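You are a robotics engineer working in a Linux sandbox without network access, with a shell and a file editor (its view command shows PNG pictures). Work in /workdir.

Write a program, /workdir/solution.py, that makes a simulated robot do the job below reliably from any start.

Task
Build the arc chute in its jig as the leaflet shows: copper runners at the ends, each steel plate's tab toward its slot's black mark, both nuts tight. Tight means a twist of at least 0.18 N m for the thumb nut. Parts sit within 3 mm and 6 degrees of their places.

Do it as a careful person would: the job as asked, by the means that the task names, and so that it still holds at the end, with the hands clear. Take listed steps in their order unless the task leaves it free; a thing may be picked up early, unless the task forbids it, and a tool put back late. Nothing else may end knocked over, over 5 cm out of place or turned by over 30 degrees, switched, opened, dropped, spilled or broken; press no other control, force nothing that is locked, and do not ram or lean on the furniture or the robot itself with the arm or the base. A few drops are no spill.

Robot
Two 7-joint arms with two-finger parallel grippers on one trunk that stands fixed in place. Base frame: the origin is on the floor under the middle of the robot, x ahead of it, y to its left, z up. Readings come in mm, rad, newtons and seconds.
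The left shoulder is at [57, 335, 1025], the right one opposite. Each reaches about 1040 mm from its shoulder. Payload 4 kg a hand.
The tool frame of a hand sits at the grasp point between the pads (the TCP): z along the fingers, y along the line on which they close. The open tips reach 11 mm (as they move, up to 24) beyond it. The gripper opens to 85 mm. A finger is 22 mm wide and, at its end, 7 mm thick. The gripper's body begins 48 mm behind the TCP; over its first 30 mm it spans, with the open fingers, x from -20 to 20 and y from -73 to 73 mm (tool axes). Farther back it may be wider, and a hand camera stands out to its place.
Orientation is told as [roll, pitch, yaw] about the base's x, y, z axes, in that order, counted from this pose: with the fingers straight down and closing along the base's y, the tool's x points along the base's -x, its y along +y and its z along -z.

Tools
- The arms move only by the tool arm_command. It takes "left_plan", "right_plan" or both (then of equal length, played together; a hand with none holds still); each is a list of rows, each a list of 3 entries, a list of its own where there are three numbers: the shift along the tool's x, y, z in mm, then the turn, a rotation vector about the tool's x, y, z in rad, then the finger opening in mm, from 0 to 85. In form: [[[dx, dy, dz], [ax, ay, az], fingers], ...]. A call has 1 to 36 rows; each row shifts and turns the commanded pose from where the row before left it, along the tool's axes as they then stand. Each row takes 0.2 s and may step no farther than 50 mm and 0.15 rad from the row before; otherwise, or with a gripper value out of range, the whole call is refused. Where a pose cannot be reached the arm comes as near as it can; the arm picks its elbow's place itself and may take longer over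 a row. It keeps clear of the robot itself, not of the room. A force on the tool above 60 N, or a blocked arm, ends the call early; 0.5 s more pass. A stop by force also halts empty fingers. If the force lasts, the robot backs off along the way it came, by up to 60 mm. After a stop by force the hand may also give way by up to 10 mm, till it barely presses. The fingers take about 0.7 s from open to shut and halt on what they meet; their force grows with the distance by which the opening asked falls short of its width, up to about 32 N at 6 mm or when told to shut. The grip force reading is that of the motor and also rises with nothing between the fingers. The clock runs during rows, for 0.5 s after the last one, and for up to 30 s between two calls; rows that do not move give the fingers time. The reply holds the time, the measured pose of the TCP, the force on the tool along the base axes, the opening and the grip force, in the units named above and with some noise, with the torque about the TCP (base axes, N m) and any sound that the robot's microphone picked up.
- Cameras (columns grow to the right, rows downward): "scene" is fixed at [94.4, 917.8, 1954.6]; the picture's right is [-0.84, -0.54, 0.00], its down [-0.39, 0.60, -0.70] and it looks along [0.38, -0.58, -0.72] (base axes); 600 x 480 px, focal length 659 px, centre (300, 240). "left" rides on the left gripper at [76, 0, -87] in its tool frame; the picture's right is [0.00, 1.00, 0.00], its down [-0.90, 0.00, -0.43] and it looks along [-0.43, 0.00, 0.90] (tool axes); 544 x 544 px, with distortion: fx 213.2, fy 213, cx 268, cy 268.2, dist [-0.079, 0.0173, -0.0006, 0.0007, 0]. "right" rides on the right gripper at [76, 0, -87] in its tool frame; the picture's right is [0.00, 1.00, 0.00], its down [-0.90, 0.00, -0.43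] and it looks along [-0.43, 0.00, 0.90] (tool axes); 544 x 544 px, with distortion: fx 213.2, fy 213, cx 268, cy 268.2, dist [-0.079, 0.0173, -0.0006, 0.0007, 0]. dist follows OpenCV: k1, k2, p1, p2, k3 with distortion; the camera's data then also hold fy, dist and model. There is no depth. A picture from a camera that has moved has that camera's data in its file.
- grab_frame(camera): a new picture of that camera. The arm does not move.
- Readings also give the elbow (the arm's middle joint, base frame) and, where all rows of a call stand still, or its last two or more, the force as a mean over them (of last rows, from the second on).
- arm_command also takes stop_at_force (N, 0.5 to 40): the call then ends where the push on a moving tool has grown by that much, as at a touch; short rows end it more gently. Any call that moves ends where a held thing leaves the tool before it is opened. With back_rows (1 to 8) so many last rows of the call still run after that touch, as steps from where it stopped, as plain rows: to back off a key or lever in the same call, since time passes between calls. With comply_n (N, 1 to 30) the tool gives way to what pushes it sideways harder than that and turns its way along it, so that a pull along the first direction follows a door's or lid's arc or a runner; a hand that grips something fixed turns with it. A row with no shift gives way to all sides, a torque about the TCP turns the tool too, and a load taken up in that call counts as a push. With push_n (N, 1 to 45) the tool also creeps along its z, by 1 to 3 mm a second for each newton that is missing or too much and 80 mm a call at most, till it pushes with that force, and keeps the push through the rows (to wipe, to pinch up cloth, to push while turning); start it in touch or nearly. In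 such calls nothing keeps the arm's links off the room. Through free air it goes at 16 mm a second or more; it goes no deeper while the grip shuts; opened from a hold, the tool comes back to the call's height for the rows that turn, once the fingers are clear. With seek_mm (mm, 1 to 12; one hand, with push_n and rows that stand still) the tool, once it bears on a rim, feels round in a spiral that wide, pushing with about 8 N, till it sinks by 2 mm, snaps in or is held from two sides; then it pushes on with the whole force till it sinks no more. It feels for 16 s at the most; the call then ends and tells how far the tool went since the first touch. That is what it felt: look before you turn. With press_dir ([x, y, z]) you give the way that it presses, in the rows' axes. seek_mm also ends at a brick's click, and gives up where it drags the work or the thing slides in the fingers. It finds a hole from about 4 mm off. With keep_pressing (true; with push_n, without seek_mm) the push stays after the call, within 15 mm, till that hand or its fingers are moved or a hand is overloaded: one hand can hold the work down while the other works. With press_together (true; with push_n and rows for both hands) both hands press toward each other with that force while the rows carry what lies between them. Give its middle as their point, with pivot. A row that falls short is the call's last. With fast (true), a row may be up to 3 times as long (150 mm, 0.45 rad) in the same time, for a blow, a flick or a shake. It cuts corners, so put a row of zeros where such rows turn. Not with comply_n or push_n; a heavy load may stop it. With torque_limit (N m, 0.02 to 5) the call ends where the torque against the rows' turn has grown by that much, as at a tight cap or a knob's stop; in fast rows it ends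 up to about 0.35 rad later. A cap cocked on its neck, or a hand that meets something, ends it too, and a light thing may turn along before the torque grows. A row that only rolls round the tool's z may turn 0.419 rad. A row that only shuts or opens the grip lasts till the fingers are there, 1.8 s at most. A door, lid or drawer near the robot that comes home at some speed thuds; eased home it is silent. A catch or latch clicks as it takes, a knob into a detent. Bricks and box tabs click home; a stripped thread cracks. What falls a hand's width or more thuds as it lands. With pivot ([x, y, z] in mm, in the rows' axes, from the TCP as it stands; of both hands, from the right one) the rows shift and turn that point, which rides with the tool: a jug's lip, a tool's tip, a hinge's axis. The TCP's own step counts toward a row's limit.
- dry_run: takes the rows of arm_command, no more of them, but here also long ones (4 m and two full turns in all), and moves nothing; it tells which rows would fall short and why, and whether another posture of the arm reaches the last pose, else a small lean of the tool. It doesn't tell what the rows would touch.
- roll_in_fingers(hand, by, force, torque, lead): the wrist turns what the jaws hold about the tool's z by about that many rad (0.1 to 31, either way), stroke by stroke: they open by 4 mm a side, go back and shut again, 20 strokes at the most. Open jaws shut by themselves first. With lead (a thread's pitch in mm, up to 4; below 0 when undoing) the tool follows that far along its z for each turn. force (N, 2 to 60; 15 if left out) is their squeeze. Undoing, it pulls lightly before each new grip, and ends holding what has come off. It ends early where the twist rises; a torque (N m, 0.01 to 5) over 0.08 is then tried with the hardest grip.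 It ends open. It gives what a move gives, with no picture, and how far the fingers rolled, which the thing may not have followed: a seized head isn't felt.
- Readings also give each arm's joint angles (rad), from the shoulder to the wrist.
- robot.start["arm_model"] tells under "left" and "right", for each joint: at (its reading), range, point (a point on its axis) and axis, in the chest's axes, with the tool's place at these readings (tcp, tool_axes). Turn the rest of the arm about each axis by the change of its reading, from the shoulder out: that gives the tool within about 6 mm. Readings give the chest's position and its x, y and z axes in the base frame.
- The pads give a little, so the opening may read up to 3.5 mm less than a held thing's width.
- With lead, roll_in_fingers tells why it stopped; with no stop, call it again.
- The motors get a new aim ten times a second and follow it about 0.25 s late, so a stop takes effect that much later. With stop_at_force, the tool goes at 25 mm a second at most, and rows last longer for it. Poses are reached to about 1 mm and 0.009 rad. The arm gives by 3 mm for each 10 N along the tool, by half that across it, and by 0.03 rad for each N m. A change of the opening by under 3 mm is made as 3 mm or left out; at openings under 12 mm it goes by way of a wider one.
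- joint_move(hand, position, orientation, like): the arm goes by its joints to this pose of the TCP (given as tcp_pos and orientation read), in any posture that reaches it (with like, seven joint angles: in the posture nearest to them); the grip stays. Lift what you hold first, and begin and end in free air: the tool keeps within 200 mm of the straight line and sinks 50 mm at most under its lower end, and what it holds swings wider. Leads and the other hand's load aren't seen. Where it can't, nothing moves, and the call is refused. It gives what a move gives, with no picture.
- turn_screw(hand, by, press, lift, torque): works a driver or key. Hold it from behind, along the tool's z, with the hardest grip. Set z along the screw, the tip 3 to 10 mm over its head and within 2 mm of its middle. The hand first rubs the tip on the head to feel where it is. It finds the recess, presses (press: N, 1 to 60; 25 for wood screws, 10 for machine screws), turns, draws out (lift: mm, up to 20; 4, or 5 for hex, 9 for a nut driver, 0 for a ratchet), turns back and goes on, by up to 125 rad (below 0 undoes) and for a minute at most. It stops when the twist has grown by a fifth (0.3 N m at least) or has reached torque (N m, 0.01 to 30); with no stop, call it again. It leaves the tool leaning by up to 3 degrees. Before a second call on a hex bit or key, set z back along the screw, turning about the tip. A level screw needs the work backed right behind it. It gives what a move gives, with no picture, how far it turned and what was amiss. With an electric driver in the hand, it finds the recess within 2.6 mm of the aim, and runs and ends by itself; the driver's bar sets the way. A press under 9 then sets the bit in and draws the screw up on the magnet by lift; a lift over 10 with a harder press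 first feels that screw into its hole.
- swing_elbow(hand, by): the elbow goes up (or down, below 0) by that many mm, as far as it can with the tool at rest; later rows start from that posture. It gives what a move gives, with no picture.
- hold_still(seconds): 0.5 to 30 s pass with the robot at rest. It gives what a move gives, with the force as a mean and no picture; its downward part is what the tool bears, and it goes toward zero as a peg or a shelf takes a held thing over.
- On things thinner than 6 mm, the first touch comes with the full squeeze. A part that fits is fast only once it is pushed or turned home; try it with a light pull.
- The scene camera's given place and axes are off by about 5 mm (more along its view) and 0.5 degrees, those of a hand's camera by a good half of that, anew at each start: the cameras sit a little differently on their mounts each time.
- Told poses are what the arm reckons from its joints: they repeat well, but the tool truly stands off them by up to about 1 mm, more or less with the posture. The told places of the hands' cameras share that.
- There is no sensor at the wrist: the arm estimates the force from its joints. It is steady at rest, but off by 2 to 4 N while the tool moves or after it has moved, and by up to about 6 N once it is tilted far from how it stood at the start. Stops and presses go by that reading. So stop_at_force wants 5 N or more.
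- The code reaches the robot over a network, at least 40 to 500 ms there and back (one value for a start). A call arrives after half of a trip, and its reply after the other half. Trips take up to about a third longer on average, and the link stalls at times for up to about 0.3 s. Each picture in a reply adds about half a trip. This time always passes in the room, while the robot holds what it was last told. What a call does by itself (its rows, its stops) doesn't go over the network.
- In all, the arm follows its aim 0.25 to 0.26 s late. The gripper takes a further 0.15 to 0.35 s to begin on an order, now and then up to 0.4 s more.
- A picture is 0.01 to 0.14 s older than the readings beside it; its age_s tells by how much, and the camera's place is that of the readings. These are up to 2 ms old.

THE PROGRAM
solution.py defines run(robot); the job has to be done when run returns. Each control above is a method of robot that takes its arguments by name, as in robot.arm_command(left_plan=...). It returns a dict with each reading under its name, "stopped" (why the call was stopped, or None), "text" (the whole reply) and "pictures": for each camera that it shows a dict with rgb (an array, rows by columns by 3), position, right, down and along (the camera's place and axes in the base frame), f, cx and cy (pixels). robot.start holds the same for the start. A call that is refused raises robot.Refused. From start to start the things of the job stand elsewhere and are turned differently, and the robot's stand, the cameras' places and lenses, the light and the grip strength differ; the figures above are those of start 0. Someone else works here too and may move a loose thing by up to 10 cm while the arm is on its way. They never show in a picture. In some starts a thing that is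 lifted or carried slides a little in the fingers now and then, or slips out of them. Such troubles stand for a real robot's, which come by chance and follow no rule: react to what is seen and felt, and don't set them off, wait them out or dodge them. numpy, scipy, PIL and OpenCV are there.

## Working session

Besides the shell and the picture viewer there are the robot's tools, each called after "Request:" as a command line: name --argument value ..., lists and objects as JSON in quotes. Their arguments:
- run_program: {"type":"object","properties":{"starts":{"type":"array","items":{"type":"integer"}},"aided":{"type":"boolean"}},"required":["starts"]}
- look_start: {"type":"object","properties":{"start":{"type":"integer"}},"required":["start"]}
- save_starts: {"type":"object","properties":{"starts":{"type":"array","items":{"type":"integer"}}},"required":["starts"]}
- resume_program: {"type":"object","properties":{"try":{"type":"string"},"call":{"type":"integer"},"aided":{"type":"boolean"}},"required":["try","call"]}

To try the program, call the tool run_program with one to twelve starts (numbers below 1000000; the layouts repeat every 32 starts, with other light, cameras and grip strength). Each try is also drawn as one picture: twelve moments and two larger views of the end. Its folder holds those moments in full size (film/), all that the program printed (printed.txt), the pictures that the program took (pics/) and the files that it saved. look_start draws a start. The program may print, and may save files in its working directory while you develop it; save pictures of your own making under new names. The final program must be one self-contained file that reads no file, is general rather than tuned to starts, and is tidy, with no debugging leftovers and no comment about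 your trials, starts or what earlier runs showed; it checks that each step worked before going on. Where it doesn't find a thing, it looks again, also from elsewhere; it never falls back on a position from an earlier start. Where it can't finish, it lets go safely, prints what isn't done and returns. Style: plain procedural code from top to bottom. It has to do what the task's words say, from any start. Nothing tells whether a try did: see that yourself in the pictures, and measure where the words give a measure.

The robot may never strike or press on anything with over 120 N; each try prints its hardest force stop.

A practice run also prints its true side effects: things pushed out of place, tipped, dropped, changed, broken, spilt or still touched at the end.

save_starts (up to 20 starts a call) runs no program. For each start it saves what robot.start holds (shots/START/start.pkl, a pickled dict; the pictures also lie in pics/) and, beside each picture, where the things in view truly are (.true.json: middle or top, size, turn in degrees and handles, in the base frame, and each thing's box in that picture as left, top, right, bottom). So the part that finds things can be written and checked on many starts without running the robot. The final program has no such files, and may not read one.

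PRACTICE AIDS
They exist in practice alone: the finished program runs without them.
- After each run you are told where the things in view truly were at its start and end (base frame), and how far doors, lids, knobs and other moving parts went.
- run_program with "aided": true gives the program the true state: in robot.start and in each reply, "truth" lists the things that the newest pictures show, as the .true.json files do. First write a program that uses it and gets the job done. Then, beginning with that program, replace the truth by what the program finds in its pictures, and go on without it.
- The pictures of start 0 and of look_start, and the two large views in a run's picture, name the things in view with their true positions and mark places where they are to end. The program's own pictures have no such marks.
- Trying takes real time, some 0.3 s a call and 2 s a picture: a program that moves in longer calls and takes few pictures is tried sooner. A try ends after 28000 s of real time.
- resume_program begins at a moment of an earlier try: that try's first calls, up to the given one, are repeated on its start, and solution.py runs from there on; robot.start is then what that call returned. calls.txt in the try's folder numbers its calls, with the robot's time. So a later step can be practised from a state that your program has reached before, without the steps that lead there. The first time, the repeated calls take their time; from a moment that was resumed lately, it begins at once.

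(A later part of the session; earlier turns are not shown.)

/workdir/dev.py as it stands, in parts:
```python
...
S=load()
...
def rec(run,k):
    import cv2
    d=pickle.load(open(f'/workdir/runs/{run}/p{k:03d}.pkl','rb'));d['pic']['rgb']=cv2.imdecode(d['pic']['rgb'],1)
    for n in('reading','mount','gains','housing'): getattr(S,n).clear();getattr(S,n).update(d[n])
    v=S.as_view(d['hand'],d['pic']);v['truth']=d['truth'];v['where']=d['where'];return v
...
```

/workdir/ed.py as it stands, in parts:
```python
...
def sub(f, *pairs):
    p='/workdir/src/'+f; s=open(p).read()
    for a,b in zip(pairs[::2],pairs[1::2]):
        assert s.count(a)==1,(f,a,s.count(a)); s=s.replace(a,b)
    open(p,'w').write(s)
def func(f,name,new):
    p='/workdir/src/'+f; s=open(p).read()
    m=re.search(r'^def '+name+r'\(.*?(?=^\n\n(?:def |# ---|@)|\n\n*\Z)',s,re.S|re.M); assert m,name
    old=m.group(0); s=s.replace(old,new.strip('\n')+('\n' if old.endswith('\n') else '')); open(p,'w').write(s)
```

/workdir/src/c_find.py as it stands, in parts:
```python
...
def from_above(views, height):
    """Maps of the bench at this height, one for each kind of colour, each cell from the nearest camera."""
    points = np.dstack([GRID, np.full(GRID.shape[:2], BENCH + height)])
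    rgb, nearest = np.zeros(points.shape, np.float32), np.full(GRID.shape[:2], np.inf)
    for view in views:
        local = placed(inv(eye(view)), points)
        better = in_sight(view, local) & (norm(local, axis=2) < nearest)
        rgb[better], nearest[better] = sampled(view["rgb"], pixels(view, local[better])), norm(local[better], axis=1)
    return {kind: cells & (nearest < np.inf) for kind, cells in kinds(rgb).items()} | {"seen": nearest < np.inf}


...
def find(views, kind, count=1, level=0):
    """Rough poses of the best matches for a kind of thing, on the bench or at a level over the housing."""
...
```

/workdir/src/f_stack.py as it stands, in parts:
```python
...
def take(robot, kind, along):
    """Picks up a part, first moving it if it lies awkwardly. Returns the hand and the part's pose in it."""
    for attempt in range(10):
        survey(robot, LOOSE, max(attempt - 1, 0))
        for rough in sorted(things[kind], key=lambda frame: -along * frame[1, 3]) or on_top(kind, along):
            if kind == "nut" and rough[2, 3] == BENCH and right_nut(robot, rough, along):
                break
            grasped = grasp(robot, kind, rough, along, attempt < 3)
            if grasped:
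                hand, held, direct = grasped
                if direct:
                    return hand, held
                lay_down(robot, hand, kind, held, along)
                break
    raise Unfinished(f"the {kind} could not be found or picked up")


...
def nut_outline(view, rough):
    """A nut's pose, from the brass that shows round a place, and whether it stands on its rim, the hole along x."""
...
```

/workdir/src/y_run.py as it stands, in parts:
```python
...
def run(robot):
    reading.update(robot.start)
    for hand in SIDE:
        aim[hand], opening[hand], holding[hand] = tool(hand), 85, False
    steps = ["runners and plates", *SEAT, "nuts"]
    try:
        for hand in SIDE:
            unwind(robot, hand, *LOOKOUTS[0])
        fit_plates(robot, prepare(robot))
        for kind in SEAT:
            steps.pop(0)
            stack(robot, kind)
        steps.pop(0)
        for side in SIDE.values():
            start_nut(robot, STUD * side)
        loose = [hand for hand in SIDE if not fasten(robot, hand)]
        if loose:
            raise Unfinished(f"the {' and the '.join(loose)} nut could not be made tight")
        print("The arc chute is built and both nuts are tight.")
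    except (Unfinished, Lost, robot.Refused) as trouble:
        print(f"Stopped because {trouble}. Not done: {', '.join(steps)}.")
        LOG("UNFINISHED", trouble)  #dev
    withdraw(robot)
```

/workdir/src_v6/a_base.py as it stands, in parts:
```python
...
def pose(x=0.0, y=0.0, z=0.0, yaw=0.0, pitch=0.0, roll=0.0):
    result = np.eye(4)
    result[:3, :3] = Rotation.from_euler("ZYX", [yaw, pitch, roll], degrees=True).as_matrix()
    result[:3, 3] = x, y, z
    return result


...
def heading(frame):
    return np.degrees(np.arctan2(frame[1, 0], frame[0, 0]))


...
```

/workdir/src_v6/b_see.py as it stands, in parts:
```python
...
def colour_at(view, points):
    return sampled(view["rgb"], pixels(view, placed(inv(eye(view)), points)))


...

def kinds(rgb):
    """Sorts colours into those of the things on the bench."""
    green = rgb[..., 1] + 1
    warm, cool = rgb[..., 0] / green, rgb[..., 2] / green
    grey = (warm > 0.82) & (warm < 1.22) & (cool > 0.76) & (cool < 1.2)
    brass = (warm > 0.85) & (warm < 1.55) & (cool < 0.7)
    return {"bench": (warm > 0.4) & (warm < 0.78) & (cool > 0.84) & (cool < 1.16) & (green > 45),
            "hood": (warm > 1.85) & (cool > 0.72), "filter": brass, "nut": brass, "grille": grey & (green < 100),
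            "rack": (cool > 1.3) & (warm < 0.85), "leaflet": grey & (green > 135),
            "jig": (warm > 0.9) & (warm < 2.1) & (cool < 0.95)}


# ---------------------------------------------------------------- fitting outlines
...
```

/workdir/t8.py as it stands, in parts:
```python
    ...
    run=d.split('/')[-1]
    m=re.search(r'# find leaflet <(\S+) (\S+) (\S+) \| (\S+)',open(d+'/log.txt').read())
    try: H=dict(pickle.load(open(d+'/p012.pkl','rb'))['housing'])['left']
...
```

```bash
cd /workdir; cat > e1.py <<'E'
from ed import *
sub('a_base','''    brass = (warm > 0.85) & (warm < 1.55) & (cool < 0.7)
''','''    yellow = (warm > 0.8) & (warm < 1.55)  # brass pales where the light glances off it
''')
sub('a_base','''            "hood": (warm > 1.85) & (cool > 0.72), "filter": brass, "nut": brass, "grille": grey & (green < 100),
            "rack": (cool > 1.3) & (warm < 0.85), "leaflet": grey & (green > 135),
''','''            "hood": (warm > 1.85) & (cool > 0.72), "filter": yellow & (cool < 0.79), "nut": yellow & (cool < 0.88),
            "grille": grey & (green < 108), "rack": (cool > 1.3) & (warm < 0.85), "leaflet": grey & (green > 135),
''')
E
cat ed.py; grep -n "brass = " src/*.py
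```

```text
import re
def sub(f, *pairs):
    p='/workdir/src/'+f; s=open(p).read()
    for a,b in zip(pairs[::2],pairs[1::2]):
        assert s.count(a)==1,(f,a,s.count(a)); s=s.replace(a,b)
    open(p,'w').write(s)
def func(f,name,new):
    p='/workdir/src/'+f; s=open(p).read()
    m=re.search(r'^def '+name+r'\(.*?(?=^\n\n(?:def |# ---|@)|\n\n*\Z)',s,re.S|re.M); assert m,name
    old=m.group(0); s=s.replace(old,new.strip('\n')+('\n' if old.endswith('\n') else '')); open(p,'w').write(s)
src/b_see.py:64:    brass = (warm > 0.85) & (warm < 1.55) & (cool < 0.7)
src/f_stack.py:217:    brass = cells[kinds(colour_at(view, cells))["nut"]][:, :2]
```

```bash
cd /workdir; sed -i "s/'a_base'/'b_see.py'/" e1.py; python3 e1.py; cat > t9.py <<'E'
from dev import *
import cv2,os,re,types
from multiprocessing import Pool
S._F['echo']=0
O=types.ModuleType('o');exec(''.join(open(f).read() for f in sorted(glob.glob('/workdir/src_v6/[a-z]_*.py'))),O.__dict__)
new=S.kinds;old=O.kinds
def one(d):
    run=d.split('/')[-1];out=[];last={};n=0;seen=set()
    for l in open(d+'/log.txt'):
        w=l.split()
        if len(w)>4 and w[1]=='PIC' and 'survey' in w[4]:
            last[w[3]]=int(w[2][1:])
            if w[3]=='right' and 'left' in last:
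                key=w[4]
                n+=1
                if 'recover' in key and key in seen: continue
                seen.add(key)
                vs=[rec(run,last[h]) for h in('left','right')]
                jobs=[('nut',2,0)]+[(k,1,0) for k in('filter','grille') if n==1 or 'stack' in key]
                if S.housing and ('stack' in key or 'start_nut' in key): jobs+=[('nut',2,112)]+([('filter',2,92),('grille',2,100)] if key=='stack>survey' else [])
                for job in jobs:
                    res=[]
                    for K in(old,new):
                        S.kinds=K;sc=[];S.LOG=lambda *a:sc.append(a[-1]);f=S.find(vs,*job);res.append([(*x[:2,3],S.heading(x),s) for x,s in zip(f,sc)])
                    a,b=[sorted(r,key=lambda e:e[1]) for r in res]
                    if len(a)!=len(b) or any(np.hypot(p[0]-q[0],p[1]-q[1])>6 or q[3]<p[3]-.1 for p,q in zip(a,b)): out.append(f'{run} {last} {key[-24:]} {job} {np.array(a).round(2).tolist()} -> {np.array(b).round(2).tolist()}')
    return run,n,out
ds=sorted(glob.glob('runs/039_start*')+glob.glob('runs/040_start12[0-4]*')+glob.glob('runs/026_start[45]5'))
with Pool(2) as p:
    for run,n,out in p.imap(one,ds): print(run,n,len(out),*out,sep='\n  ' if out else ' ',flush=True)
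E
time timeout 560 python3 t9.py
```

```text
026_start45
  11
  17
  026_start45 {'left': 0, 'right': 1} prepare>survey ('nut', 2, 0) [[660.0, 565.0, 0.0, 0.45]] -> [[557.5, -340.0, 0.0, 1.0], [660.0, 567.5, 0.0, 1.0]]
  026_start45 {'left': 18, 'right': 19} ate>recover_plate>survey ('nut', 2, 0) [] -> [[560.0, -342.5, 0.0, 1.0], [660.0, 565.0, 0.0, 1.0]]
  026_start45 {'left': 32, 'right': 33} stack>take>survey ('nut', 2, 0) [] -> [[560.0, -342.5, 0.0, 1.0], [660.0, 565.0, 0.0, 1.0]]
  026_start45 {'left': 37, 'right': 38} stack>take>survey ('nut', 2, 0) [] -> [[560.0, -342.5, 0.0, 1.0], [660.0, 565.0, 0.0, 1.0]]
  026_start45 {'left': 37, 'right': 38} stack>take>survey ('nut', 2, 112) [] -> [[702.5, 120.0, 0.0, 0.44]]
  026_start45 {'left': 42, 'right': 43} stack>take>survey ('nut', 2, 0) [] -> [[557.5, -340.0, 0.0, 1.0], [660.0, 565.0, 0.0, 1.0]]
  026_start45 {'left': 42, 'right': 43} stack>take>survey ('nut', 2, 112) [[700.0, 145.0, 0.0, 0.64], [727.5, 145.0, 0.0, 0.55]] -> [[700.0, 140.0, 0.0, 0.54], [730.0, 145.0, 0.0, 0.59]]
  026_start45 {'left': 47, 'right': 48} start_nut>take>survey ('nut', 2, 0) [] -> [[560.0, -342.5, 0.0, 1.0], [660.0, 565.0, 0.0, 1.0]]
  026_start45 {'left': 47, 'right': 48} start_nut>take>survey ('nut', 2, 112) [] -> [[720.0, 12.5, 0.0, 0.43], [720.0, 115.0, 0.0, 0.48]]
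  026_start45 {'left': 49, 'right': 50} start_nut>take>survey ('nut', 2, 0) [[660.0, 562.5, 0.0, 0.44]] -> [[557.5, -340.0, 0.0, 1.0], [660.0, 565.0, 0.0, 0.98]]
  026_start45 {'left': 49, 'right': 50} start_nut>take>survey ('nut', 2, 112) [[717.5, 105.0, 0.0, 0.43]] -> [[730.0, 57.5, 0.0, 0.43], [717.5, 115.0, 0.0, 0.53]]
  026_start45 {'left': 55, 'right': 56} start_nut>take>survey ('nut', 2, 0) [] -> [[560.0, -345.0, 0.0, 1.0]]
  026_start45 {'left': 55, 'right': 56} start_nut>take>survey ('nut', 2, 112) [[730.0, 130.0, 0.0, 0.86]] -> [[720.0, 35.0, 0.0, 0.44], [727.5, 132.5, 0.0, 0.73]]
  026_start45 {'left': 57, 'right': 58} start_nut>take>survey ('nut', 2, 0) [] -> [[560.0, -342.5, 0.0, 1.0]]
  026_start45 {'left': 57, 'right': 58} start_nut>take>survey ('nut', 2, 112) [[730.0, 130.0, 0.0, 0.87]] -> [[730.0, 115.0, 0.0, 0.47], [727.5, 137.5, 0.0, 0.71]]
  026_start45 {'left': 59, 'right': 60} start_nut>take>survey ('nut', 2, 112) [[725.0, 122.5, 0.0, 0.9]] -> [[727.5, 110.0, 0.0, 0.53], [725.0, 132.5, 0.0, 0.75]]
  026_start45 {'left': 62, 'right': 63} start_nut>take>survey ('nut', 2, 112) [[717.5, 77.5, 0.0, 0.46], [725.0, 137.5, 0.0, 0.8]] -> [[722.5, -12.5, 0.0, 0.49], [730.0, 132.5, 0.0, 0.6]]
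026_start55
  8
  8
  026_start55 {'left': 0, 'right': 1} prepare>survey ('nut', 2, 0) [[675.0, -350.0, 0.0, 1.0]] -> [[675.0, -352.5, 0.0, 1.0], [695.0, 577.5, 0.0, 1.0]]
  026_start55 {'left': 40, 'right': 41} stack>take>survey ('nut', 2, 112) [[700.0, 135.0, 0.0, 0.53]] -> [[752.5, 77.5, 0.0, 0.6], [707.5, 137.5, 0.0, 0.56]]
  026_start55 {'left': 45, 'right': 46} stack>take>survey ('nut', 2, 112) [] -> [[750.0, -45.0, 0.0, 0.43], [750.0, 77.5, 0.0, 0.58]]
  026_start55 {'left': 50, 'right': 51} stack>take>survey ('nut', 2, 0) [[670.0, -352.5, 0.0, 1.0]] -> [[670.0, -355.0, 0.0, 1.0], [692.5, 582.5, 0.0, 1.0]]
  026_start55 {'left': 50, 'right': 51} stack>take>survey ('nut', 2, 112) [[697.5, 145.0, 0.0, 0.64], [730.0, 145.0, 0.0, 0.58]] -> [[697.5, 137.5, 0.0, 0.5], [730.0, 145.0, 0.0, 0.59]]
  026_start55 {'left': 55, 'right': 56} start_nut>take>survey ('nut', 2, 0) [[670.0, -352.5, 0.0, 1.0]] -> [[670.0, -355.0, 0.0, 1.0], [692.5, 580.0, 0.0, 1.0]]
  026_start55 {'left': 55, 'right': 56} start_nut>take>survey ('nut', 2, 112) [] -> [[755.0, 77.5, 0.0, 0.51], [717.5, 105.0, 0.0, 0.6]]
  026_start55 {'left': 61, 'right': 62} start_nut>take>survey ('nut', 2, 112) [[727.5, 127.5, 0.0, 0.97]] -> [[717.5, 82.5, 0.0, 0.57], [730.0, 130.0, 0.0, 0.78]]
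039_start106
  12
  8
  039_start106 {'left': 29, 'right': 30} stack>survey ('nut', 2, 112) [] -> [[702.5, 120.0, 0.0, 0.47]]
  039_start106 {'left': 31, 'right': 32} stack>bring>take>survey ('nut', 2, 112) [] -> [[757.5, -12.5, 0.0, 0.42], [702.5, 120.0, 0.0, 0.44]]
  039_start106 {'left': 43, 'right': 44} stack>survey ('nut', 2, 112) [] -> [[720.0, -20.0, 0.0, 0.45], [720.0, 90.0, 0.0, 0.5]]
  039_start106 {'left': 45, 'right': 46} rt_nut>bring>take>survey ('nut', 2, 112) [] -> [[722.5, 32.5, 0.0, 0.43], [720.0, 90.0, 0.0, 0.44]]
  039_start106 {'left': 50, 'right': 51} rt_nut>bring>take>survey ('nut', 2, 112) [] -> [[720.0, 92.5, 0.0, 0.46], [720.0, 115.0, 0.0, 0.47]]
  039_start106 {'left': 55, 'right': 56} rt_nut>bring>take>survey ('nut', 2, 112) [] -> [[720.0, 92.5, 0.0, 0.48], [720.0, 115.0, 0.0, 0.42]]
  039_start106 {'left': 62, 'right': 63} rt_nut>bring>take>survey ('nut', 2, 112) [[727.5, 125.0, 0.0, 0.87]] -> [[725.0, -12.5, 0.0, 0.47], [727.5, 125.0, 0.0, 0.74]]
  039_start106 {'left': 67, 'right': 68} rt_nut>bring>take>survey ('nut', 2, 112) [[727.5, 125.0, 0.0, 0.91]] -> [[720.0, -20.0, 0.0, 0.44], [727.5, 127.5, 0.0, 0.71]]
039_start107
  9
  3
  039_start107 {'left': 36, 'right': 37} stack>survey ('nut', 2, 112) [[697.5, -95.0, 0.0, 0.6], [697.5, 95.0, 0.0, 0.62]] -> [[702.5, 95.0, 0.0, 0.57], [730.0, 95.0, 0.0, 0.56]]
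  039_start107 {'left': 38, 'right': 39} stack>bring>take>survey ('nut', 2, 112) [[697.5, -95.0, 0.0, 0.6], [697.5, 95.0, 0.0, 0.63]] -> [[702.5, 95.0, 0.0, 0.56], [730.0, 95.0, 0.0, 0.56]]
  039_start107 {'left': 52, 'right': 53} rt_nut>bring>take>survey ('nut', 2, 112) [[727.5, 75.0, 0.0, 0.94]] -> [[727.5, 77.5, 0.0, 0.83]]
039_start108
  9
  5
  039_start108 {'left': 36, 'right': 37} stack>survey ('nut', 2, 112) [[700.0, -145.0, 0.0, 0.63], [697.5, 45.0, 0.0, 0.59]] -> [[730.0, -145.0, 0.0, 0.58], [697.5, 45.0, 0.0, 0.54]]
  039_start108 {'left': 38, 'right': 39} stack>bring>take>survey ('nut', 2, 112) [[700.0, -145.0, 0.0, 0.63], [697.5, 45.0, 0.0, 0.59]] -> [[730.0, -145.0, 0.0, 0.59], [697.5, 45.0, 0.0, 0.54]]
  039_start108 {'left': 43, 'right': 44} stack>survey ('nut', 2, 112) [] -> [[720.0, -115.0, 0.0, 0.45], [717.5, -92.5, 0.0, 0.51]]
  039_start108 {'left': 45, 'right': 46} rt_nut>bring>take>survey ('nut', 2, 112) [] -> [[717.5, -115.0, 0.0, 0.44], [720.0, -92.5, 0.0, 0.54]]
  039_start108 {'left': 52, 'right': 53} rt_nut>bring>take>survey ('nut', 2, 112) [[725.0, 27.5, 0.0, 0.93]] -> [[710.0, -115.0, 0.0, 0.48], [725.0, 27.5, 0.0, 0.82]]
039_start109
  9
  6
  039_start109 {'left': 24, 'right': 25} stack>bring>take>survey ('nut', 2, 112) [] -> [[707.5, 145.0, 0.0, 0.48]]
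  039_start109 {'left': 36, 'right': 37} stack>survey ('nut', 2, 112) [[700.0, -45.0, 0.0, 0.57], [697.5, 145.0, 0.0, 0.63]] -> [[700.0, -45.0, 0.0, 0.53], [727.5, 145.0, 0.0, 0.6]]
  039_start109 {'left': 38, 'right': 39} stack>bring>take>survey ('nut', 2, 112) [[697.5, 145.0, 0.0, 0.62], [727.5, 145.0, 0.0, 0.56]] -> [[700.0, -45.0, 0.0, 0.51], [727.5, 145.0, 0.0, 0.6]]
  039_start109 {'left': 43, 'right': 44} stack>survey ('nut', 2, 112) [] -> [[720.0, 115.0, 0.0, 0.44]]
  039_start109 {'left': 45, 'right': 46} rt_nut>bring>take>survey ('nut', 2, 112) [] -> [[720.0, 95.0, 0.0, 0.53], [717.5, 117.5, 0.0, 0.48]]
  039_start109 {'left': 52, 'right': 53} rt_nut>bring>take>survey ('nut', 2, 112) [[727.5, 130.0, 0.0, 0.91]] -> [[717.5, 105.0, 0.0, 0.56], [730.0, 132.5, 0.0, 0.72]]
039_start110
  14
  5
  039_start110 {'left': 61, 'right': 62} stack>survey ('nut', 2, 112) [[697.5, -95.0, 0.0, 0.6], [700.0, 95.0, 0.0, 0.6]] -> [[730.0, 95.0, 0.0, 0.57], [700.0, 95.0, 0.0, 0.56]]
  039_start110 {'left': 63, 'right': 64} stack>bring>take>survey ('nut', 2, 112) [[697.5, -95.0, 0.0, 0.6], [700.0, 95.0, 0.0, 0.6]] -> [[727.5, -95.0, 0.0, 0.56], [700.0, 95.0, 0.0, 0.56]]
  039_start110 {'left': 77, 'right': 78} rt_nut>bring>take>survey ('nut', 2, 112) [[727.5, 77.5, 0.0, 1.0]] -> [[727.5, 80.0, 0.0, 0.88]]
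  039_start110 {'left': 82, 'right': 83} rt_nut>bring>take>survey ('nut', 2, 112) [[727.5, 77.5, 0.0, 0.99]] -> [[727.5, 77.5, 0.0, 0.87]]
  039_start110 {'left': 87, 'right': 88} rt_nut>bring>take>survey ('nut', 2, 112) [[727.5, 77.5, 0.0, 0.98]] -> [[727.5, 80.0, 0.0, 0.88]]
039_start111
  9
  8
  039_start111 {'left': 24, 'right': 25} stack>bring>take>survey ('nut', 2, 112) [] -> [[705.0, -17.5, 0.0, 0.51]]
  039_start111 {'left': 29, 'right': 30} stack>survey ('nut', 2, 112) [] -> [[700.0, -122.5, 0.0, 0.43], [707.5, 32.5, 0.0, 0.42]]
  039_start111 {'left': 31, 'right': 32} stack>bring>take>survey ('nut', 2, 112) [] -> [[702.5, -127.5, 0.0, 0.42]]
  039_start111 {'left': 36, 'right': 37} stack>survey ('nut', 2, 112) [[697.5, -145.0, 0.0, 0.63], [727.5, -145.0, 0.0, 0.55]] -> [[725.0, -145.0, 0.0, 0.58], [697.5, -140.0, 0.0, 0.55]]
  039_start111 {'left': 38, 'right': 39} stack>bring>take>survey ('nut', 2, 112) [[697.5, -145.0, 0.0, 0.63], [727.5, -145.0, 0.0, 0.55]] -> [[725.0, -145.0, 0.0, 0.59], [700.0, -140.0, 0.0, 0.55]]
  039_start111 {'left': 43, 'right': 44} stack>survey ('nut', 2, 112) [] -> [[725.0, -115.0, 0.0, 0.52], [720.0, -57.5, 0.0, 0.45]]
  039_start111 {'left': 45, 'right': 46} rt_nut>bring>take>survey ('nut', 2, 112) [] -> [[722.5, -115.0, 0.0, 0.49], [720.0, -92.5, 0.0, 0.58]]
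  039_start111 {'left': 52, 'right': 53} rt_nut>bring>take>survey ('nut', 2, 112) [[725.0, 27.5, 0.0, 0.98]] -> [[727.5, -105.0, 0.0, 0.53], [727.5, 32.5, 0.0, 0.82]]
039_start112
  9
  5
  039_start112 {'left': 36, 'right': 37} stack>survey ('nut', 2, 112) [[697.5, -145.0, 0.0, 0.63], [697.5, 45.0, 0.0, 0.57]] -> [[727.5, -145.0, 0.0, 0.6], [697.5, 45.0, 0.0, 0.52]]
  039_start112 {'left': 38, 'right': 39} stack>bring>take>survey ('nut', 2, 112) [[695.0, -145.0, 0.0, 0.64], [697.5, 45.0, 0.0, 0.57]] -> [[725.0, -145.0, 0.0, 0.59], [697.5, -137.5, 0.0, 0.53]]
  039_start112 {'left': 43, 'right': 44} stack>survey ('nut', 2, 112) [] -> [[717.5, -115.0, 0.0, 0.49], [715.0, -82.5, 0.0, 0.5]]
  039_start112 {'left': 45, 'right': 46} rt_nut>bring>take>survey ('nut', 2, 112) [] -> [[717.5, -82.5, 0.0, 0.57]]
  039_start112 {'left': 52, 'right': 53} rt_nut>bring>take>survey ('nut', 2, 112) [[725.0, 27.5, 0.0, 1.0]] -> [[717.5, -82.5, 0.0, 0.48], [725.0, 27.5, 0.0, 0.85]]
039_start113
  10
  7
  039_start113 {'left': 24, 'right': 25} stack>bring>take>survey ('nut', 2, 112) [[700.0, -182.5, 0.0, 0.47]] -> [[702.5, -190.0, 0.0, 0.67], [702.5, -60.0, 0.0, 0.62]]
  039_start113 {'left': 39, 'right': 40} stack>survey ('filter', 1, 0) [[777.5, -100.0, -90.0, 0.48]] -> [[777.5, -82.5, -90.0, 0.48]]
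  039_start113 {'left': 39, 'right': 40} stack>survey ('nut', 2, 112) [[695.0, -190.0, 0.0, 0.62], [695.0, -35.0, 0.0, 0.62]] -> [[695.0, -32.5, 0.0, 0.6], [725.0, -32.5, 0.0, 0.6]]
  039_start113 {'left': 41, 'right': 42} stack>bring>take>survey ('nut', 2, 112) [[695.0, -190.0, 0.0, 0.65], [695.0, -32.5, 0.0, 0.63]] -> [[727.5, -192.5, 0.0, 0.59], [695.0, -32.5, 0.0, 0.6]]
  039_start113 {'left': 46, 'right': 47} stack>survey ('nut', 2, 112) [] -> [[710.0, -165.0, 0.0, 0.58], [715.0, -107.5, 0.0, 0.55]]
  039_start113 {'left': 48, 'right': 49} rt_nut>bring>take>survey ('nut', 2, 112) [] -> [[715.0, -155.0, 0.0, 0.67]]
  039_start113 {'left': 55, 'right': 56} rt_nut>bring>take>survey ('nut', 2, 112) [[725.0, -17.5, 0.0, 1.0]] -> [[717.5, -85.0, 0.0, 0.61], [727.5, -17.5, 0.0, 0.99]]
039_start114
  11
  3
  039_start114 {'left': 32, 'right': 33} stack>bring>take>survey ('nut', 2, 112) [] -> [[705.0, 145.0, 0.0, 0.48]]
  039_start114 {'left': 50, 'right': 51} stack>bring>take>survey ('nut', 2, 112) [[697.5, -45.0, 0.0, 0.58], [700.0, 145.0, 0.0, 0.62]] -> [[697.5, -45.0, 0.0, 0.53], [730.0, 145.0, 0.0, 0.6]]
  039_start114 {'left': 64, 'right': 65} rt_nut>bring>take>survey ('nut', 2, 112) [[725.0, 127.5, 0.0, 0.97]] -> [[717.5, 82.5, 0.0, 0.56], [727.5, 130.0, 0.0, 0.82]]
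039_start115
  9
  2
  039_start115 {'left': 38, 'right': 39} stack>bring>take>survey ('nut', 2, 112) [[697.5, -95.0, 0.0, 0.59], [697.5, 95.0, 0.0, 0.61]] -> [[727.5, -95.0, 0.0, 0.57], [727.5, 95.0, 0.0, 0.56]]
  039_start115 {'left': 52, 'right': 53} rt_nut>bring>take>survey ('nut', 2, 112) [[730.0, 80.0, 0.0, 1.0]] -> [[727.5, 77.5, 0.0, 0.89]]
039_start116
  9
  6
  039_start116 {'left': 29, 'right': 30} stack>survey ('nut', 2, 112) [] -> [[702.5, 72.5, 0.0, 0.44]]
  039_start116 {'left': 31, 'right': 32} stack>bring>take>survey ('nut', 2, 112) [] -> [[705.0, 77.5, 0.0, 0.42]]
  039_start116 {'left': 36, 'right': 37} stack>survey ('nut', 2, 112) [[697.5, -95.0, 0.0, 0.6], [697.5, 95.0, 0.0, 0.63]] -> [[700.0, 95.0, 0.0, 0.57], [730.0, 95.0, 0.0, 0.57]]
  039_start116 {'left': 38, 'right': 39} stack>bring>take>survey ('nut', 2, 112) [[697.5, -95.0, 0.0, 0.6], [697.5, 95.0, 0.0, 0.62]] -> [[727.5, -95.0, 0.0, 0.56], [700.0, 95.0, 0.0, 0.57]]
  039_start116 {'left': 43, 'right': 44} stack>survey ('nut', 2, 112) [] -> [[720.0, 55.0, 0.0, 0.47]]
  039_start116 {'left': 52, 'right': 53} rt_nut>bring>take>survey ('nut', 2, 112) [[730.0, 80.0, 0.0, 0.87]] -> [[727.5, 80.0, 0.0, 0.74]]
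039_start117
  9
  3
  039_start117 {'left': 36, 'right': 37} stack>survey ('nut', 2, 112) [[697.5, -95.0, 0.0, 0.62], [695.0, 95.0, 0.0, 0.62]] -> [[727.5, -95.0, 0.0, 0.58], [700.0, -95.0, 0.0, 0.55]]
  039_start117 {'left': 38, 'right': 39} stack>bring>take>survey ('nut', 2, 112) [[695.0, -95.0, 0.0, 0.59], [697.5, 95.0, 0.0, 0.61]] -> [[725.0, -95.0, 0.0, 0.57], [700.0, 95.0, 0.0, 0.55]]
  039_start117 {'left': 52, 'right': 53} rt_nut>bring>take>survey ('nut', 2, 112) [[725.0, 77.5, 0.0, 0.98]] -> [[727.5, 80.0, 0.0, 0.83]]
040_start120
  13
  6
  040_start120 {'left': 40, 'right': 41} stack>survey ('nut', 2, 112) [[697.5, -145.0, 0.0, 0.62], [727.5, -145.0, 0.0, 0.55]] -> [[725.0, -145.0, 0.0, 0.6], [700.0, -140.0, 0.0, 0.52]]
  040_start120 {'left': 47, 'right': 48} stack>survey ('nut', 2, 112) [] -> [[717.5, -115.0, 0.0, 0.58], [707.5, -82.5, 0.0, 0.57]]
  040_start120 {'left': 49, 'right': 50} >bring>bring>take>survey ('nut', 2, 112) [] -> [[717.5, -117.5, 0.0, 0.55], [712.5, -82.5, 0.0, 0.53]]
  040_start120 {'left': 54, 'right': 55} >bring>bring>take>survey ('nut', 2, 112) [] -> [[720.0, -82.5, 0.0, 0.64]]
  040_start120 {'left': 66, 'right': 67} >bring>bring>take>survey ('nut', 2, 112) [[725.0, 27.5, 0.0, 0.98]] -> [[725.0, -117.5, 0.0, 0.53], [727.5, 30.0, 0.0, 0.91]]
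  040_start120 {'left': 71, 'right': 72} >bring>bring>take>survey ('nut', 2, 112) [[725.0, 27.5, 0.0, 0.96]] -> [[717.5, -80.0, 0.0, 0.48], [727.5, 30.0, 0.0, 0.87]]
040_start121
  19
  3
  040_start121 {'left': 120, 'right': 121} stack>survey ('nut', 2, 112) [] -> [[717.5, -25.0, 0.0, 0.43], [717.5, 65.0, 0.0, 0.43]]
  040_start121 {'left': 122, 'right': 123} >bring>bring>take>survey ('nut', 2, 112) [] -> [[722.5, -70.0, 0.0, 0.49], [730.0, -25.0, 0.0, 0.44]]
  040_start121 {'left': 129, 'right': 130} >bring>bring>take>survey ('nut', 2, 112) [[725.0, 77.5, 0.0, 0.96]] -> [[717.5, -67.5, 0.0, 0.43], [725.0, 77.5, 0.0, 0.83]]
040_start122
  29
  15
  040_start122 {'left': 93, 'right': 94} >bring>bring>take>survey ('nut', 2, 112) [[697.5, -95.0, 0.0, 0.64], [695.0, 95.0, 0.0, 0.61]] -> [[700.0, -95.0, 0.0, 0.59], [730.0, 95.0, 0.0, 0.57]]
  040_start122 {'left': 96, 'right': 97} >bring>bring>take>survey ('nut', 2, 112) [[697.5, -95.0, 0.0, 0.61], [697.5, 95.0, 0.0, 0.6]] -> [[727.5, -95.0, 0.0, 0.58], [697.5, 95.0, 0.0, 0.57]]
  040_start122 {'left': 99, 'right': 100} >bring>bring>take>survey ('nut', 2, 112) [[702.5, -80.0, 0.0, 0.45], [702.5, 77.5, 0.0, 0.45]] -> []
  040_start122 {'left': 102, 'right': 103} >bring>bring>take>survey ('nut', 2, 112) [[705.0, -90.0, 0.0, 0.64], [705.0, 92.5, 0.0, 0.61]] -> [[740.0, -90.0, 0.0, 0.55], [737.5, 92.5, 0.0, 0.56]]
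  040_start122 {'left': 106, 'right': 107} >bring>bring>take>survey ('nut', 2, 112) [[725.0, -62.5, 0.0, 0.42]] -> []
  040_start122 {'left': 110, 'right': 111} stack>survey ('nut', 2, 112) [[697.5, -95.0, 0.0, 0.6], [697.5, 95.0, 0.0, 0.59]] -> [[727.5, -95.0, 0.0, 0.56], [697.5, 95.0, 0.0, 0.57]]
  040_start122 {'left': 112, 'right': 113} >bring>bring>take>survey ('nut', 2, 112) [[697.5, -95.0, 0.0, 0.6], [697.5, 95.0, 0.0, 0.61]] -> [[727.5, -95.0, 0.0, 0.55], [700.0, 95.0, 0.0, 0.57]]
  040_start122 {'left': 116, 'right': 117} >bring>bring>take>survey ('nut', 2, 112) [[697.5, -95.0, 0.0, 0.6], [697.5, 95.0, 0.0, 0.6]] -> [[727.5, -95.0, 0.0, 0.56], [697.5, 95.0, 0.0, 0.55]]
  040_start122 {'left': 121, 'right': 122} stack>survey ('nut', 2, 112) [] -> [[715.0, -67.5, 0.0, 0.45]]
  040_start122 {'left': 128, 'right': 129} >bring>bring>take>survey ('nut', 2, 112) [] -> [[727.5, -70.0, 0.0, 0.43]]
  040_start122 {'left': 133, 'right': 134} >bring>bring>take>survey ('nut', 2, 112) [] -> [[730.0, 65.0, 0.0, 0.43]]
  040_start122 {'left': 138, 'right': 139} >bring>bring>take>survey ('nut', 2, 0) [[840.0, -342.5, 0.0, 1.0]] -> [[840.0, -342.5, 0.0, 1.0], [575.0, 182.5, 0.0, 0.51]]
  040_start122 {'left': 145, 'right': 146} >bring>bring>take>survey ('nut', 2, 112) [[725.0, 77.5, 0.0, 0.95]] -> [[727.5, 80.0, 0.0, 0.82]]
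  040_start122 {'left': 150, 'right': 151} >bring>bring>take>survey ('nut', 2, 112) [[725.0, 77.5, 0.0, 0.93]] -> [[727.5, 77.5, 0.0, 0.79]]
  040_start122 {'left': 155, 'right': 156} >bring>bring>take>survey ('nut', 2, 112) [[725.0, 77.5, 0.0, 0.98]] -> [[727.5, 80.0, 0.0, 0.82]]
040_start123
  26
  14
  040_start123 {'left': 124, 'right': 125} >bring>bring>take>survey ('nut', 2, 112) [[697.5, -137.5, 0.0, 0.6]] -> [[707.5, -140.0, 0.0, 0.6], [705.0, -20.0, 0.0, 0.6]]
  040_start123 {'left': 129, 'right': 130} stack>survey ('nut', 2, 112) [] -> [[757.5, -12.5, 0.0, 0.46]]
  040_start123 {'left': 131, 'right': 132} >bring>bring>take>survey ('nut', 2, 112) [] -> [[757.5, -12.5, 0.0, 0.43]]
  040_start123 {'left': 136, 'right': 137} stack>survey ('nut', 2, 112) [[697.5, -145.0, 0.0, 0.62], [697.5, 45.0, 0.0, 0.54]] -> [[727.5, -145.0, 0.0, 0.59], [700.0, -137.5, 0.0, 0.5]]
  040_start123 {'left': 138, 'right': 139} >bring>bring>take>survey ('nut', 2, 112) [[697.5, -145.0, 0.0, 0.64], [697.5, 45.0, 0.0, 0.55]] -> [[727.5, -145.0, 0.0, 0.6], [700.0, -140.0, 0.0, 0.52]]
  040_start123 {'left': 142, 'right': 143} stack>survey ('nut', 2, 112) [[697.5, -145.0, 0.0, 0.64], [700.0, 45.0, 0.0, 0.55]] -> [[727.5, -145.0, 0.0, 0.59], [700.0, -137.5, 0.0, 0.52]]
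  040_start123 {'left': 144, 'right': 145} >bring>bring>take>survey ('nut', 2, 112) [[697.5, -145.0, 0.0, 0.63], [700.0, 45.0, 0.0, 0.55]] -> [[727.5, -145.0, 0.0, 0.59], [700.0, -137.5, 0.0, 0.51]]
  040_start123 {'left': 149, 'right': 150} stack>survey ('nut', 2, 112) [] -> [[717.5, -82.5, 0.0, 0.69], [757.5, -12.5, 0.0, 0.44]]
  040_start123 {'left': 151, 'right': 152} >bring>bring>take>survey ('nut', 2, 112) [] -> [[717.5, -92.5, 0.0, 0.74], [757.5, -10.0, 0.0, 0.49]]
  040_start123 {'left': 156, 'right': 157} >bring>bring>take>survey ('nut', 2, 112) [] -> [[717.5, -85.0, 0.0, 0.74], [757.5, -12.5, 0.0, 0.47]]
  040_start123 {'left': 161, 'right': 162} >bring>bring>take>survey ('nut', 2, 112) [] -> [[717.5, -85.0, 0.0, 0.73], [757.5, -12.5, 0.0, 0.45]]
  040_start123 {'left': 168, 'right': 169} >bring>bring>take>survey ('nut', 2, 0) [[810.0, -435.0, 0.0, 1.0]] -> [[810.0, -437.5, 0.0, 1.0], [692.5, 72.5, 0.0, 0.46]]
  040_start123 {'left': 168, 'right': 169} >bring>bring>take>survey ('nut', 2, 112) [[730.0, 30.0, 0.0, 1.0]] -> [[757.5, -10.0, 0.0, 0.47], [727.5, 27.5, 0.0, 0.91]]
  040_start123 {'left': 173, 'right': 174} >bring>bring>take>survey ('nut', 2, 112) [[727.5, 30.0, 0.0, 1.0]] -> [[717.5, -95.0, 0.0, 0.75], [727.5, 30.0, 0.0, 0.93]]
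040_start124
  20
  10
  040_start124 {'left': 73, 'right': 74} stack>survey ('nut', 2, 112) [] -> [[700.0, 75.0, 0.0, 0.45]]
  040_start124 {'left': 75, 'right': 76} >bring>bring>take>survey ('nut', 2, 112) [] -> [[700.0, 75.0, 0.0, 0.5]]
  040_start124 {'left': 84, 'right': 85} stack>survey ('nut', 2, 112) [[700.0, -95.0, 0.0, 0.6], [697.5, 95.0, 0.0, 0.59]] -> [[700.0, -95.0, 0.0, 0.56], [727.5, -95.0, 0.0, 0.56]]
  040_start124 {'left': 91, 'right': 92} stack>survey ('nut', 2, 112) [] -> [[710.0, 5.0, 0.0, 0.46], [717.5, 67.5, 0.0, 0.51]]
  040_start124 {'left': 93, 'right': 94} >bring>bring>take>survey ('nut', 2, 112) [] -> [[720.0, 5.0, 0.0, 0.5], [717.5, 67.5, 0.0, 0.49]]
  040_start124 {'left': 100, 'right': 101} >bring>bring>take>survey ('nut', 2, 112) [[730.0, 80.0, 0.0, 0.86]] -> [[732.5, 32.5, 0.0, 0.47], [730.0, 80.0, 0.0, 0.75]]
  040_start124 {'left': 105, 'right': 106} >bring>bring>take>survey ('nut', 2, 112) [[727.5, 80.0, 0.0, 0.88]] -> [[717.5, 2.5, 0.0, 0.46], [727.5, 80.0, 0.0, 0.77]]
  040_start124 {'left': 110, 'right': 111} >bring>bring>take>survey ('nut', 2, 112) [[730.0, 80.0, 0.0, 0.85]] -> [[725.0, 10.0, 0.0, 0.44], [730.0, 80.0, 0.0, 0.75]]
  040_start124 {'left': 115, 'right': 116} >bring>bring>take>survey ('nut', 2, 112) [[730.0, 80.0, 0.0, 0.85]] -> [[717.5, 2.5, 0.0, 0.42], [727.5, 80.0, 0.0, 0.76]]
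  040_start124 {'left': 120, 'right': 121} >bring>bring>take>survey ('nut', 2, 112) [[727.5, 80.0, 0.0, 0.84]] -> [[730.0, 32.5, 0.0, 0.43], [727.5, 80.0, 0.0, 0.76]]
real	7m44.625s
user	14m44.702s
sys	0m11.654s
```

```bash
cd /workdir; cat > e1.py <<'E'
from ed import *
func('b_see.py','kinds','''
def kinds(rgb):
    """Sorts colours into those of the things on the bench; brass that is pale with glare counts for less."""
    green = rgb[..., 1] + 1
    warm, cool = rgb[..., 0] / green, rgb[..., 2] / green
    grey = (warm > 0.82) & (warm < 1.22) & (cool > 0.76) & (cool < 1.2)
    yellow = (warm > 0.8) & (warm < 1.55)
    return {"bench": (warm > 0.4) & (warm < 0.78) & (cool > 0.84) & (cool < 1.16) & (green > 45),
            "hood": (warm > 1.85) & (cool > 0.72), "filter": yellow & (cool < 0.79), "grille": grey & (green < 108),
            "nut": yellow * (0.6 * (cool < 0.88) + 0.4 * (cool < 0.7)), "rack": (cool > 1.3) & (warm < 0.85),
            "leaflet": grey & (green > 135), "jig": (warm > 0.9) & (warm < 2.1) & (cool < 0.95)}
''')
sub('c_find.py','{kind: cells & (nearest < np.inf) for','{kind: cells * (nearest < np.inf) for')
sub('f_stack.py','''    brass = cells[kinds(colour_at(view, cells))["nut"]][:, :2]
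''','''    brass = cells[(kinds(colour_at(view, cells))["nut"] > 0) & (np.hypot(x, y) < 28)][:, :2]
''')
E
python3 e1.py; cat > t10.py <<'E'
from dev import *
import cv2,os,re,types
S._F['echo']=0
O=types.ModuleType('o');exec(''.join(open(f).read() for f in sorted(glob.glob('/workdir/src_v6/[a-z]_*.py'))),O.__dict__)
new=S.kinds;old=O.kinds
def f(vs,*job):
    sc=[];S.LOG=lambda *a:sc.append(a[-1]);F=S.find(vs,*job);return [(int(x[0,3]),int(x[1,3]),round(float(s),2)) for x,s in zip(F,sc)]
for run,a in(('026_start45',32),('026_start45',59),('026_start55',50),('040_start122',138),('040_start123',168),('040_start123',173),('039_start113',48)):
    vs=[rec(run,a),rec(run,a+1)];print(run,a,f(vs,'nut',2),'top',f(vs,'nut',2,112))
# close looks at nuts: old and new outlines
n=0;diff=0
for d in sorted(glob.glob('runs/039_start*')+glob.glob('runs/040_start*')+glob.glob('runs/032_start*')):
    L=open(d+'/log.txt').read().split('\n');run=d.split('/')[-1]
    for i,l in enumerate(L):
        w=l.split()
        if len(w)>4 and w[1]=='PIC' and w[4].endswith('right_nut'):
            m=[x for x in L[:i] if x.startswith('# plan nut <')][-1];g=re.match(r'# plan nut <(\S+) (\S+) (\S+)',m);rough=S.pose(*map(float,g.groups()))
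            v=rec(run,int(w[2][1:]));r=[]
            for K in(old,new):
                S.kinds=K;lg=[];S.LOG=lambda *a:lg.append(a);p,rim=S.nut_outline(v,rough);r.append((lg[0][1] if lg else 0,round(lg[0][2][1]/lg[0][2][0],2) if lg else 0,None if p is None else p[:2,3]))
            n+=1
            if r[0][2] is None or r[1][2] is None or np.linalg.norm(r[0][2]-r[1][2])>1.2 or abs(r[0][1]-r[1][1])>.15: print(run,w[2],r)
print(n)
E
time python3 t10.py
```

```text
026_start45 32 [(660, 565, 0.73), (560, -342, 0.65)] top []
026_start45 59 [(560, -340, 1.0)] top [(725, 130, 0.8)]
026_start55 50 [(670, -352, 1.0), (695, 577, 0.73)] top [(730, 145, 0.59), (697, 140, 0.54)]
040_start122 138 [(840, -342, 1.0), (575, 182, 0.47)] top []
040_start123 168 [(810, -435, 1.0)] top [(727, 30, 0.94)]
040_start123 173 [(672, -437, 1.0)] top [(727, 30, 0.96), (720, -95, 0.58)]
039_start113 48 [(615, -572, 1.0), (790, 342, 1.0)] top [(710, -155, 0.53)]
040_start122 p130 [(378, np.float64(2.49), array([751.02, 390.1 ])), (438, np.float64(2.33), array([750.86, 389.85]))]
040_start124 p107 [(386, np.float64(2.49), array([ 719.9 , -441.92])), (453, np.float64(2.31), array([ 719.88, -441.99]))]
040_start125 p191 [(579, np.float64(1.05), array([670.18, 123.23])), (726, np.float64(2.0), array([673.11, 122.56]))]
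90
real	0m3.167s
user	0m2.919s
sys	0m0.197s
```

```bash
cd /workdir; cat > e1.py <<'E'
from ed import *
sub('f_stack.py','''    brass = cells[(kinds(colour_at(view, cells))["nut"] > 0) & (np.hypot(x, y) < 28)][:, :2]
''','''    shade = kinds(colour_at(view, cells))["nut"]
    brass = cells[shade > (0.9 if np.sum(shade > 0.9) > 330 else 0)][:, :2]
''')
E
python3 e1.py; python3 t10.py | tail -n +8; sed -n '/recover_plate/,$p' runs/041_start130/log.txt | grep "PIC\|^#" | grep -v "find\|refine" | cut -c1-150 | head -24; cat cases.py | head -40; cat loc.py
```

```text
90
39 PIC p010 left fit_plates>fit_plate>fit_plate>recover_plate>survey
40 PIC p011 right fit_plates>fit_plate>fit_plate>recover_plate>survey
43 PIC p012 right fit_plates>fit_plate>fit_plate>recover_plate>search_plate
45 PIC p013 right fit_plates>fit_plate>fit_plate>recover_plate>search_plate
47 PIC p014 right fit_plates>fit_plate>fit_plate>recover_plate>search_plate
49 PIC p015 right fit_plates>fit_plate>fit_plate>recover_plate>search_plate
51 PIC p016 right fit_plates>fit_plate>fit_plate>recover_plate>search_plate
53 PIC p017 right fit_plates>fit_plate>fit_plate>recover_plate>search_plate
# located [1.29 1.29 0.90 0.60 1.29]
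# found <641.0 -104.0 749.6 | 62.1 2.2 -75.9> 1.29
# pickup 28.00 [right <650.2 -108.0 767.9 | 152.1 0.0 -177.8> 58 0 [0.00 -0.00 29.33] 44]
# touched <0.2 0.4 1.6 | -0.0 -0.1 0.1>
75 PIC p018 right fit_plates>fit_plate>fit_plate>insert_plate
# measure [0.00 0.00 -7.50 0.00 4.50 0.00] 6.08 [1.42 -0.00 -11.04 0.00 4.78 0.00] 0.87 <653.1 -0.3 789.5 | -0.2 4.8 -0.2>
# pressed [722.61 -64.12 830.00] True 0.45
# LOST <731.4 346.4 844.4 | -0.0 -30.5 180.0>
94 PIC p019 left fit_plates>fit_plate>fit_plate>recover_plate>survey
95 PIC p020 right fit_plates>fit_plate>fit_plate>recover_plate>survey
98 PIC p021 left fit_plates>fit_plate>fit_plate>recover_plate>search_plate
100 PIC p022 left fit_plates>fit_plate>fit_plate>recover_plate>search_plate
102 PIC p023 left fit_plates>fit_plate>fit_plate>recover_plate>search_plate
104 PIC p024 left fit_plates>fit_plate>fit_plate>recover_plate>search_plate
106 PIC p025 left fit_plates>fit_plate>fit_plate>recover_plate>search_plate
108 PIC p026 left fit_plates>fit_plate>fit_plate>recover_plate>search_plate
from dev import *
import cv2,re,glob
def cases():
    out=[]
    for d in sorted(glob.glob('runs/02[01]_start*')):
        L=open(d+'/log.txt').read().split('\n'); run=d[5:]; known=[]
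        for i,l in enumerate(L):
            if l.startswith('# LOST'):
                ks=[int(m.group(1)) for m in (re.search(r'PIC p(\d+)',x) for x in L[i:]) if m][:5]
                if len(ks)<5: continue
                ts={tuple(t['centre']):t for k in ks for t in pickle.load(open(f'{d}/p{k:03d}.pkl','rb'))['truth'] if t['size'][0]==2}
                at=np.array([float(x) for x in l.split('<')[1].split()[:2]])
                new=[t for t in ts.values() if (t['tilt']>4 or abs(t['centre'][0]-750)>1.5) and t['centre'][2]!=791 and all(np.linalg.norm(np.subtract(t['centre'],q))>12 for q in known)]
                if not new: new=[t for t in ts.values() if t['centre'][2]==784]
                t=min(new,key=lambda t:np.linalg.norm(t['centre'][:2]-at))
                out.append(dict(run=run,ks=ks,t=t,at=at,others=[q for q in ts.values() if q is not t])); known.append(t['centre'])
    return out
C=cases()
def crop(v,c,half=45,sc=2.5,im=None):
    a=S.pixels(v,S.placed(np.linalg.inv(S.eye(v)),c)); x,y=[int(np.clip(k-half,0,544-2*half)) for k in a]
    return cv2.resize(img(v)[y:y+2*half,x:x+2*half],None,fx=sc,fy=sc,interpolation=cv2.INTER_CUBIC),(x,y)
if __name__=='__main__':
    ims=[]
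    for n,c in enumerate(C):
        for k in (c['ks'][0],c['ks'][2]):
            im=crop(rec(c['run'],k),c['t']['centre'],42,2.2)[0]; cv2.putText(im,f"{n} t{c['t']['tilt']}",(2,14),0,.5,(255,255,0),1); ims.append(im)
    sheet(ims,8); print(len(C))
from cases import *
import time,multiprocessing as mp
S._F.pop('echo')
def one(n):
    c=C[n]; log=[]
    S.LOG=lambda *a: log.append(a)
    sv=[rec(c['run'],k) for k in (0,1)]
    vs=[rec(c['run'],k) for k in c['ks']]
    for kind in S.SIZE: S.things[kind]=S.find(sv,kind,2 if kind in('rack','nut') else 1)
    S.things['jig']=[S.housing['left']]; S.things['rack']=[S.pose(750,round(S.housing['left'][1,3]/50)*50+y,740) for y in (280,-280)]
    others=[(S.pose(*t['centre'][:2],t['centre'][2]-39,t['yaw']+90),int('plate' in t['name'])) for t in c['others'] if t['tilt']<5]
    for t in c['others']:
        if t['tilt']>=5 and np.linalg.norm(np.subtract(t['centre'],c['t']['centre']))>75:
            for v in vs:
                p=S.placed(np.linalg.inv(S.eye(v)),t['centre']); a=S.pixels(v,p); v['rgb']=np.ascontiguousarray(v['rgb']); cv2.circle(v['rgb'],tuple(int(x) for x in a),int(213*40/p[2]),(95,150,150),-1)
    near=np.r_[(c['at'][0]+690)/2,c['at'][1]]
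    S.plates[:]=others; f,sc=S.locate_plate(vs,1,near); l=log[-1]; t0=time.time(); p=S.plan_pickup(f,1); t0=time.time()-t0; cost=log[-1][1]; log.append(l)
    mid=S.placed(f,(0,0,39)); errs=[(np.linalg.norm(mid-t['centre']),t) for t in [c['t']]+c['others']]; e,t=min(errs,key=lambda e:e[0])
    ims=[]
    for v in (vs[0],vs[2]):
        im,(x,y)=crop(v,mid,42,2.2)
        at=S.pixels(v,S.placed(np.linalg.inv(S.eye(v))@f,np.array(S.plate_outline(1))))
        cv2.polylines(im,[np.rint(((at-[x,y]+.5)*2.2-.5)*16).astype(np.int32)],True,(255,0,255),1,cv2.LINE_AA,4); cv2.putText(im,f"{n} {sc:.2f}",(2,14),0,.5,(255,255,0),1); ims.append(im)
    return f"{n} {t0:.0f}s sc {sc:.2f} err {(mid-t['centre']).round(1)} {'' if t is c['t'] else 'OTHER'} tilt {np.degrees(np.arccos(f[2,2])):.0f}/{t['tilt']} {p and (round(cost),p[0][0],S._fmt(p[1]),*p[2:5])}",ims,f
if __name__=='__main__':
    ns=[int(a) for a in sys.argv[1:]] or range(len(C))
    R=mp.Pool(2).map(one,ns)
    for r in R: print(r[0])
    sheet([i for r in R for i in r[1]],8); pickle.dump({n:r[2] for n,r in zip(ns,R)},open('/tmp/found.pkl','wb'))
```

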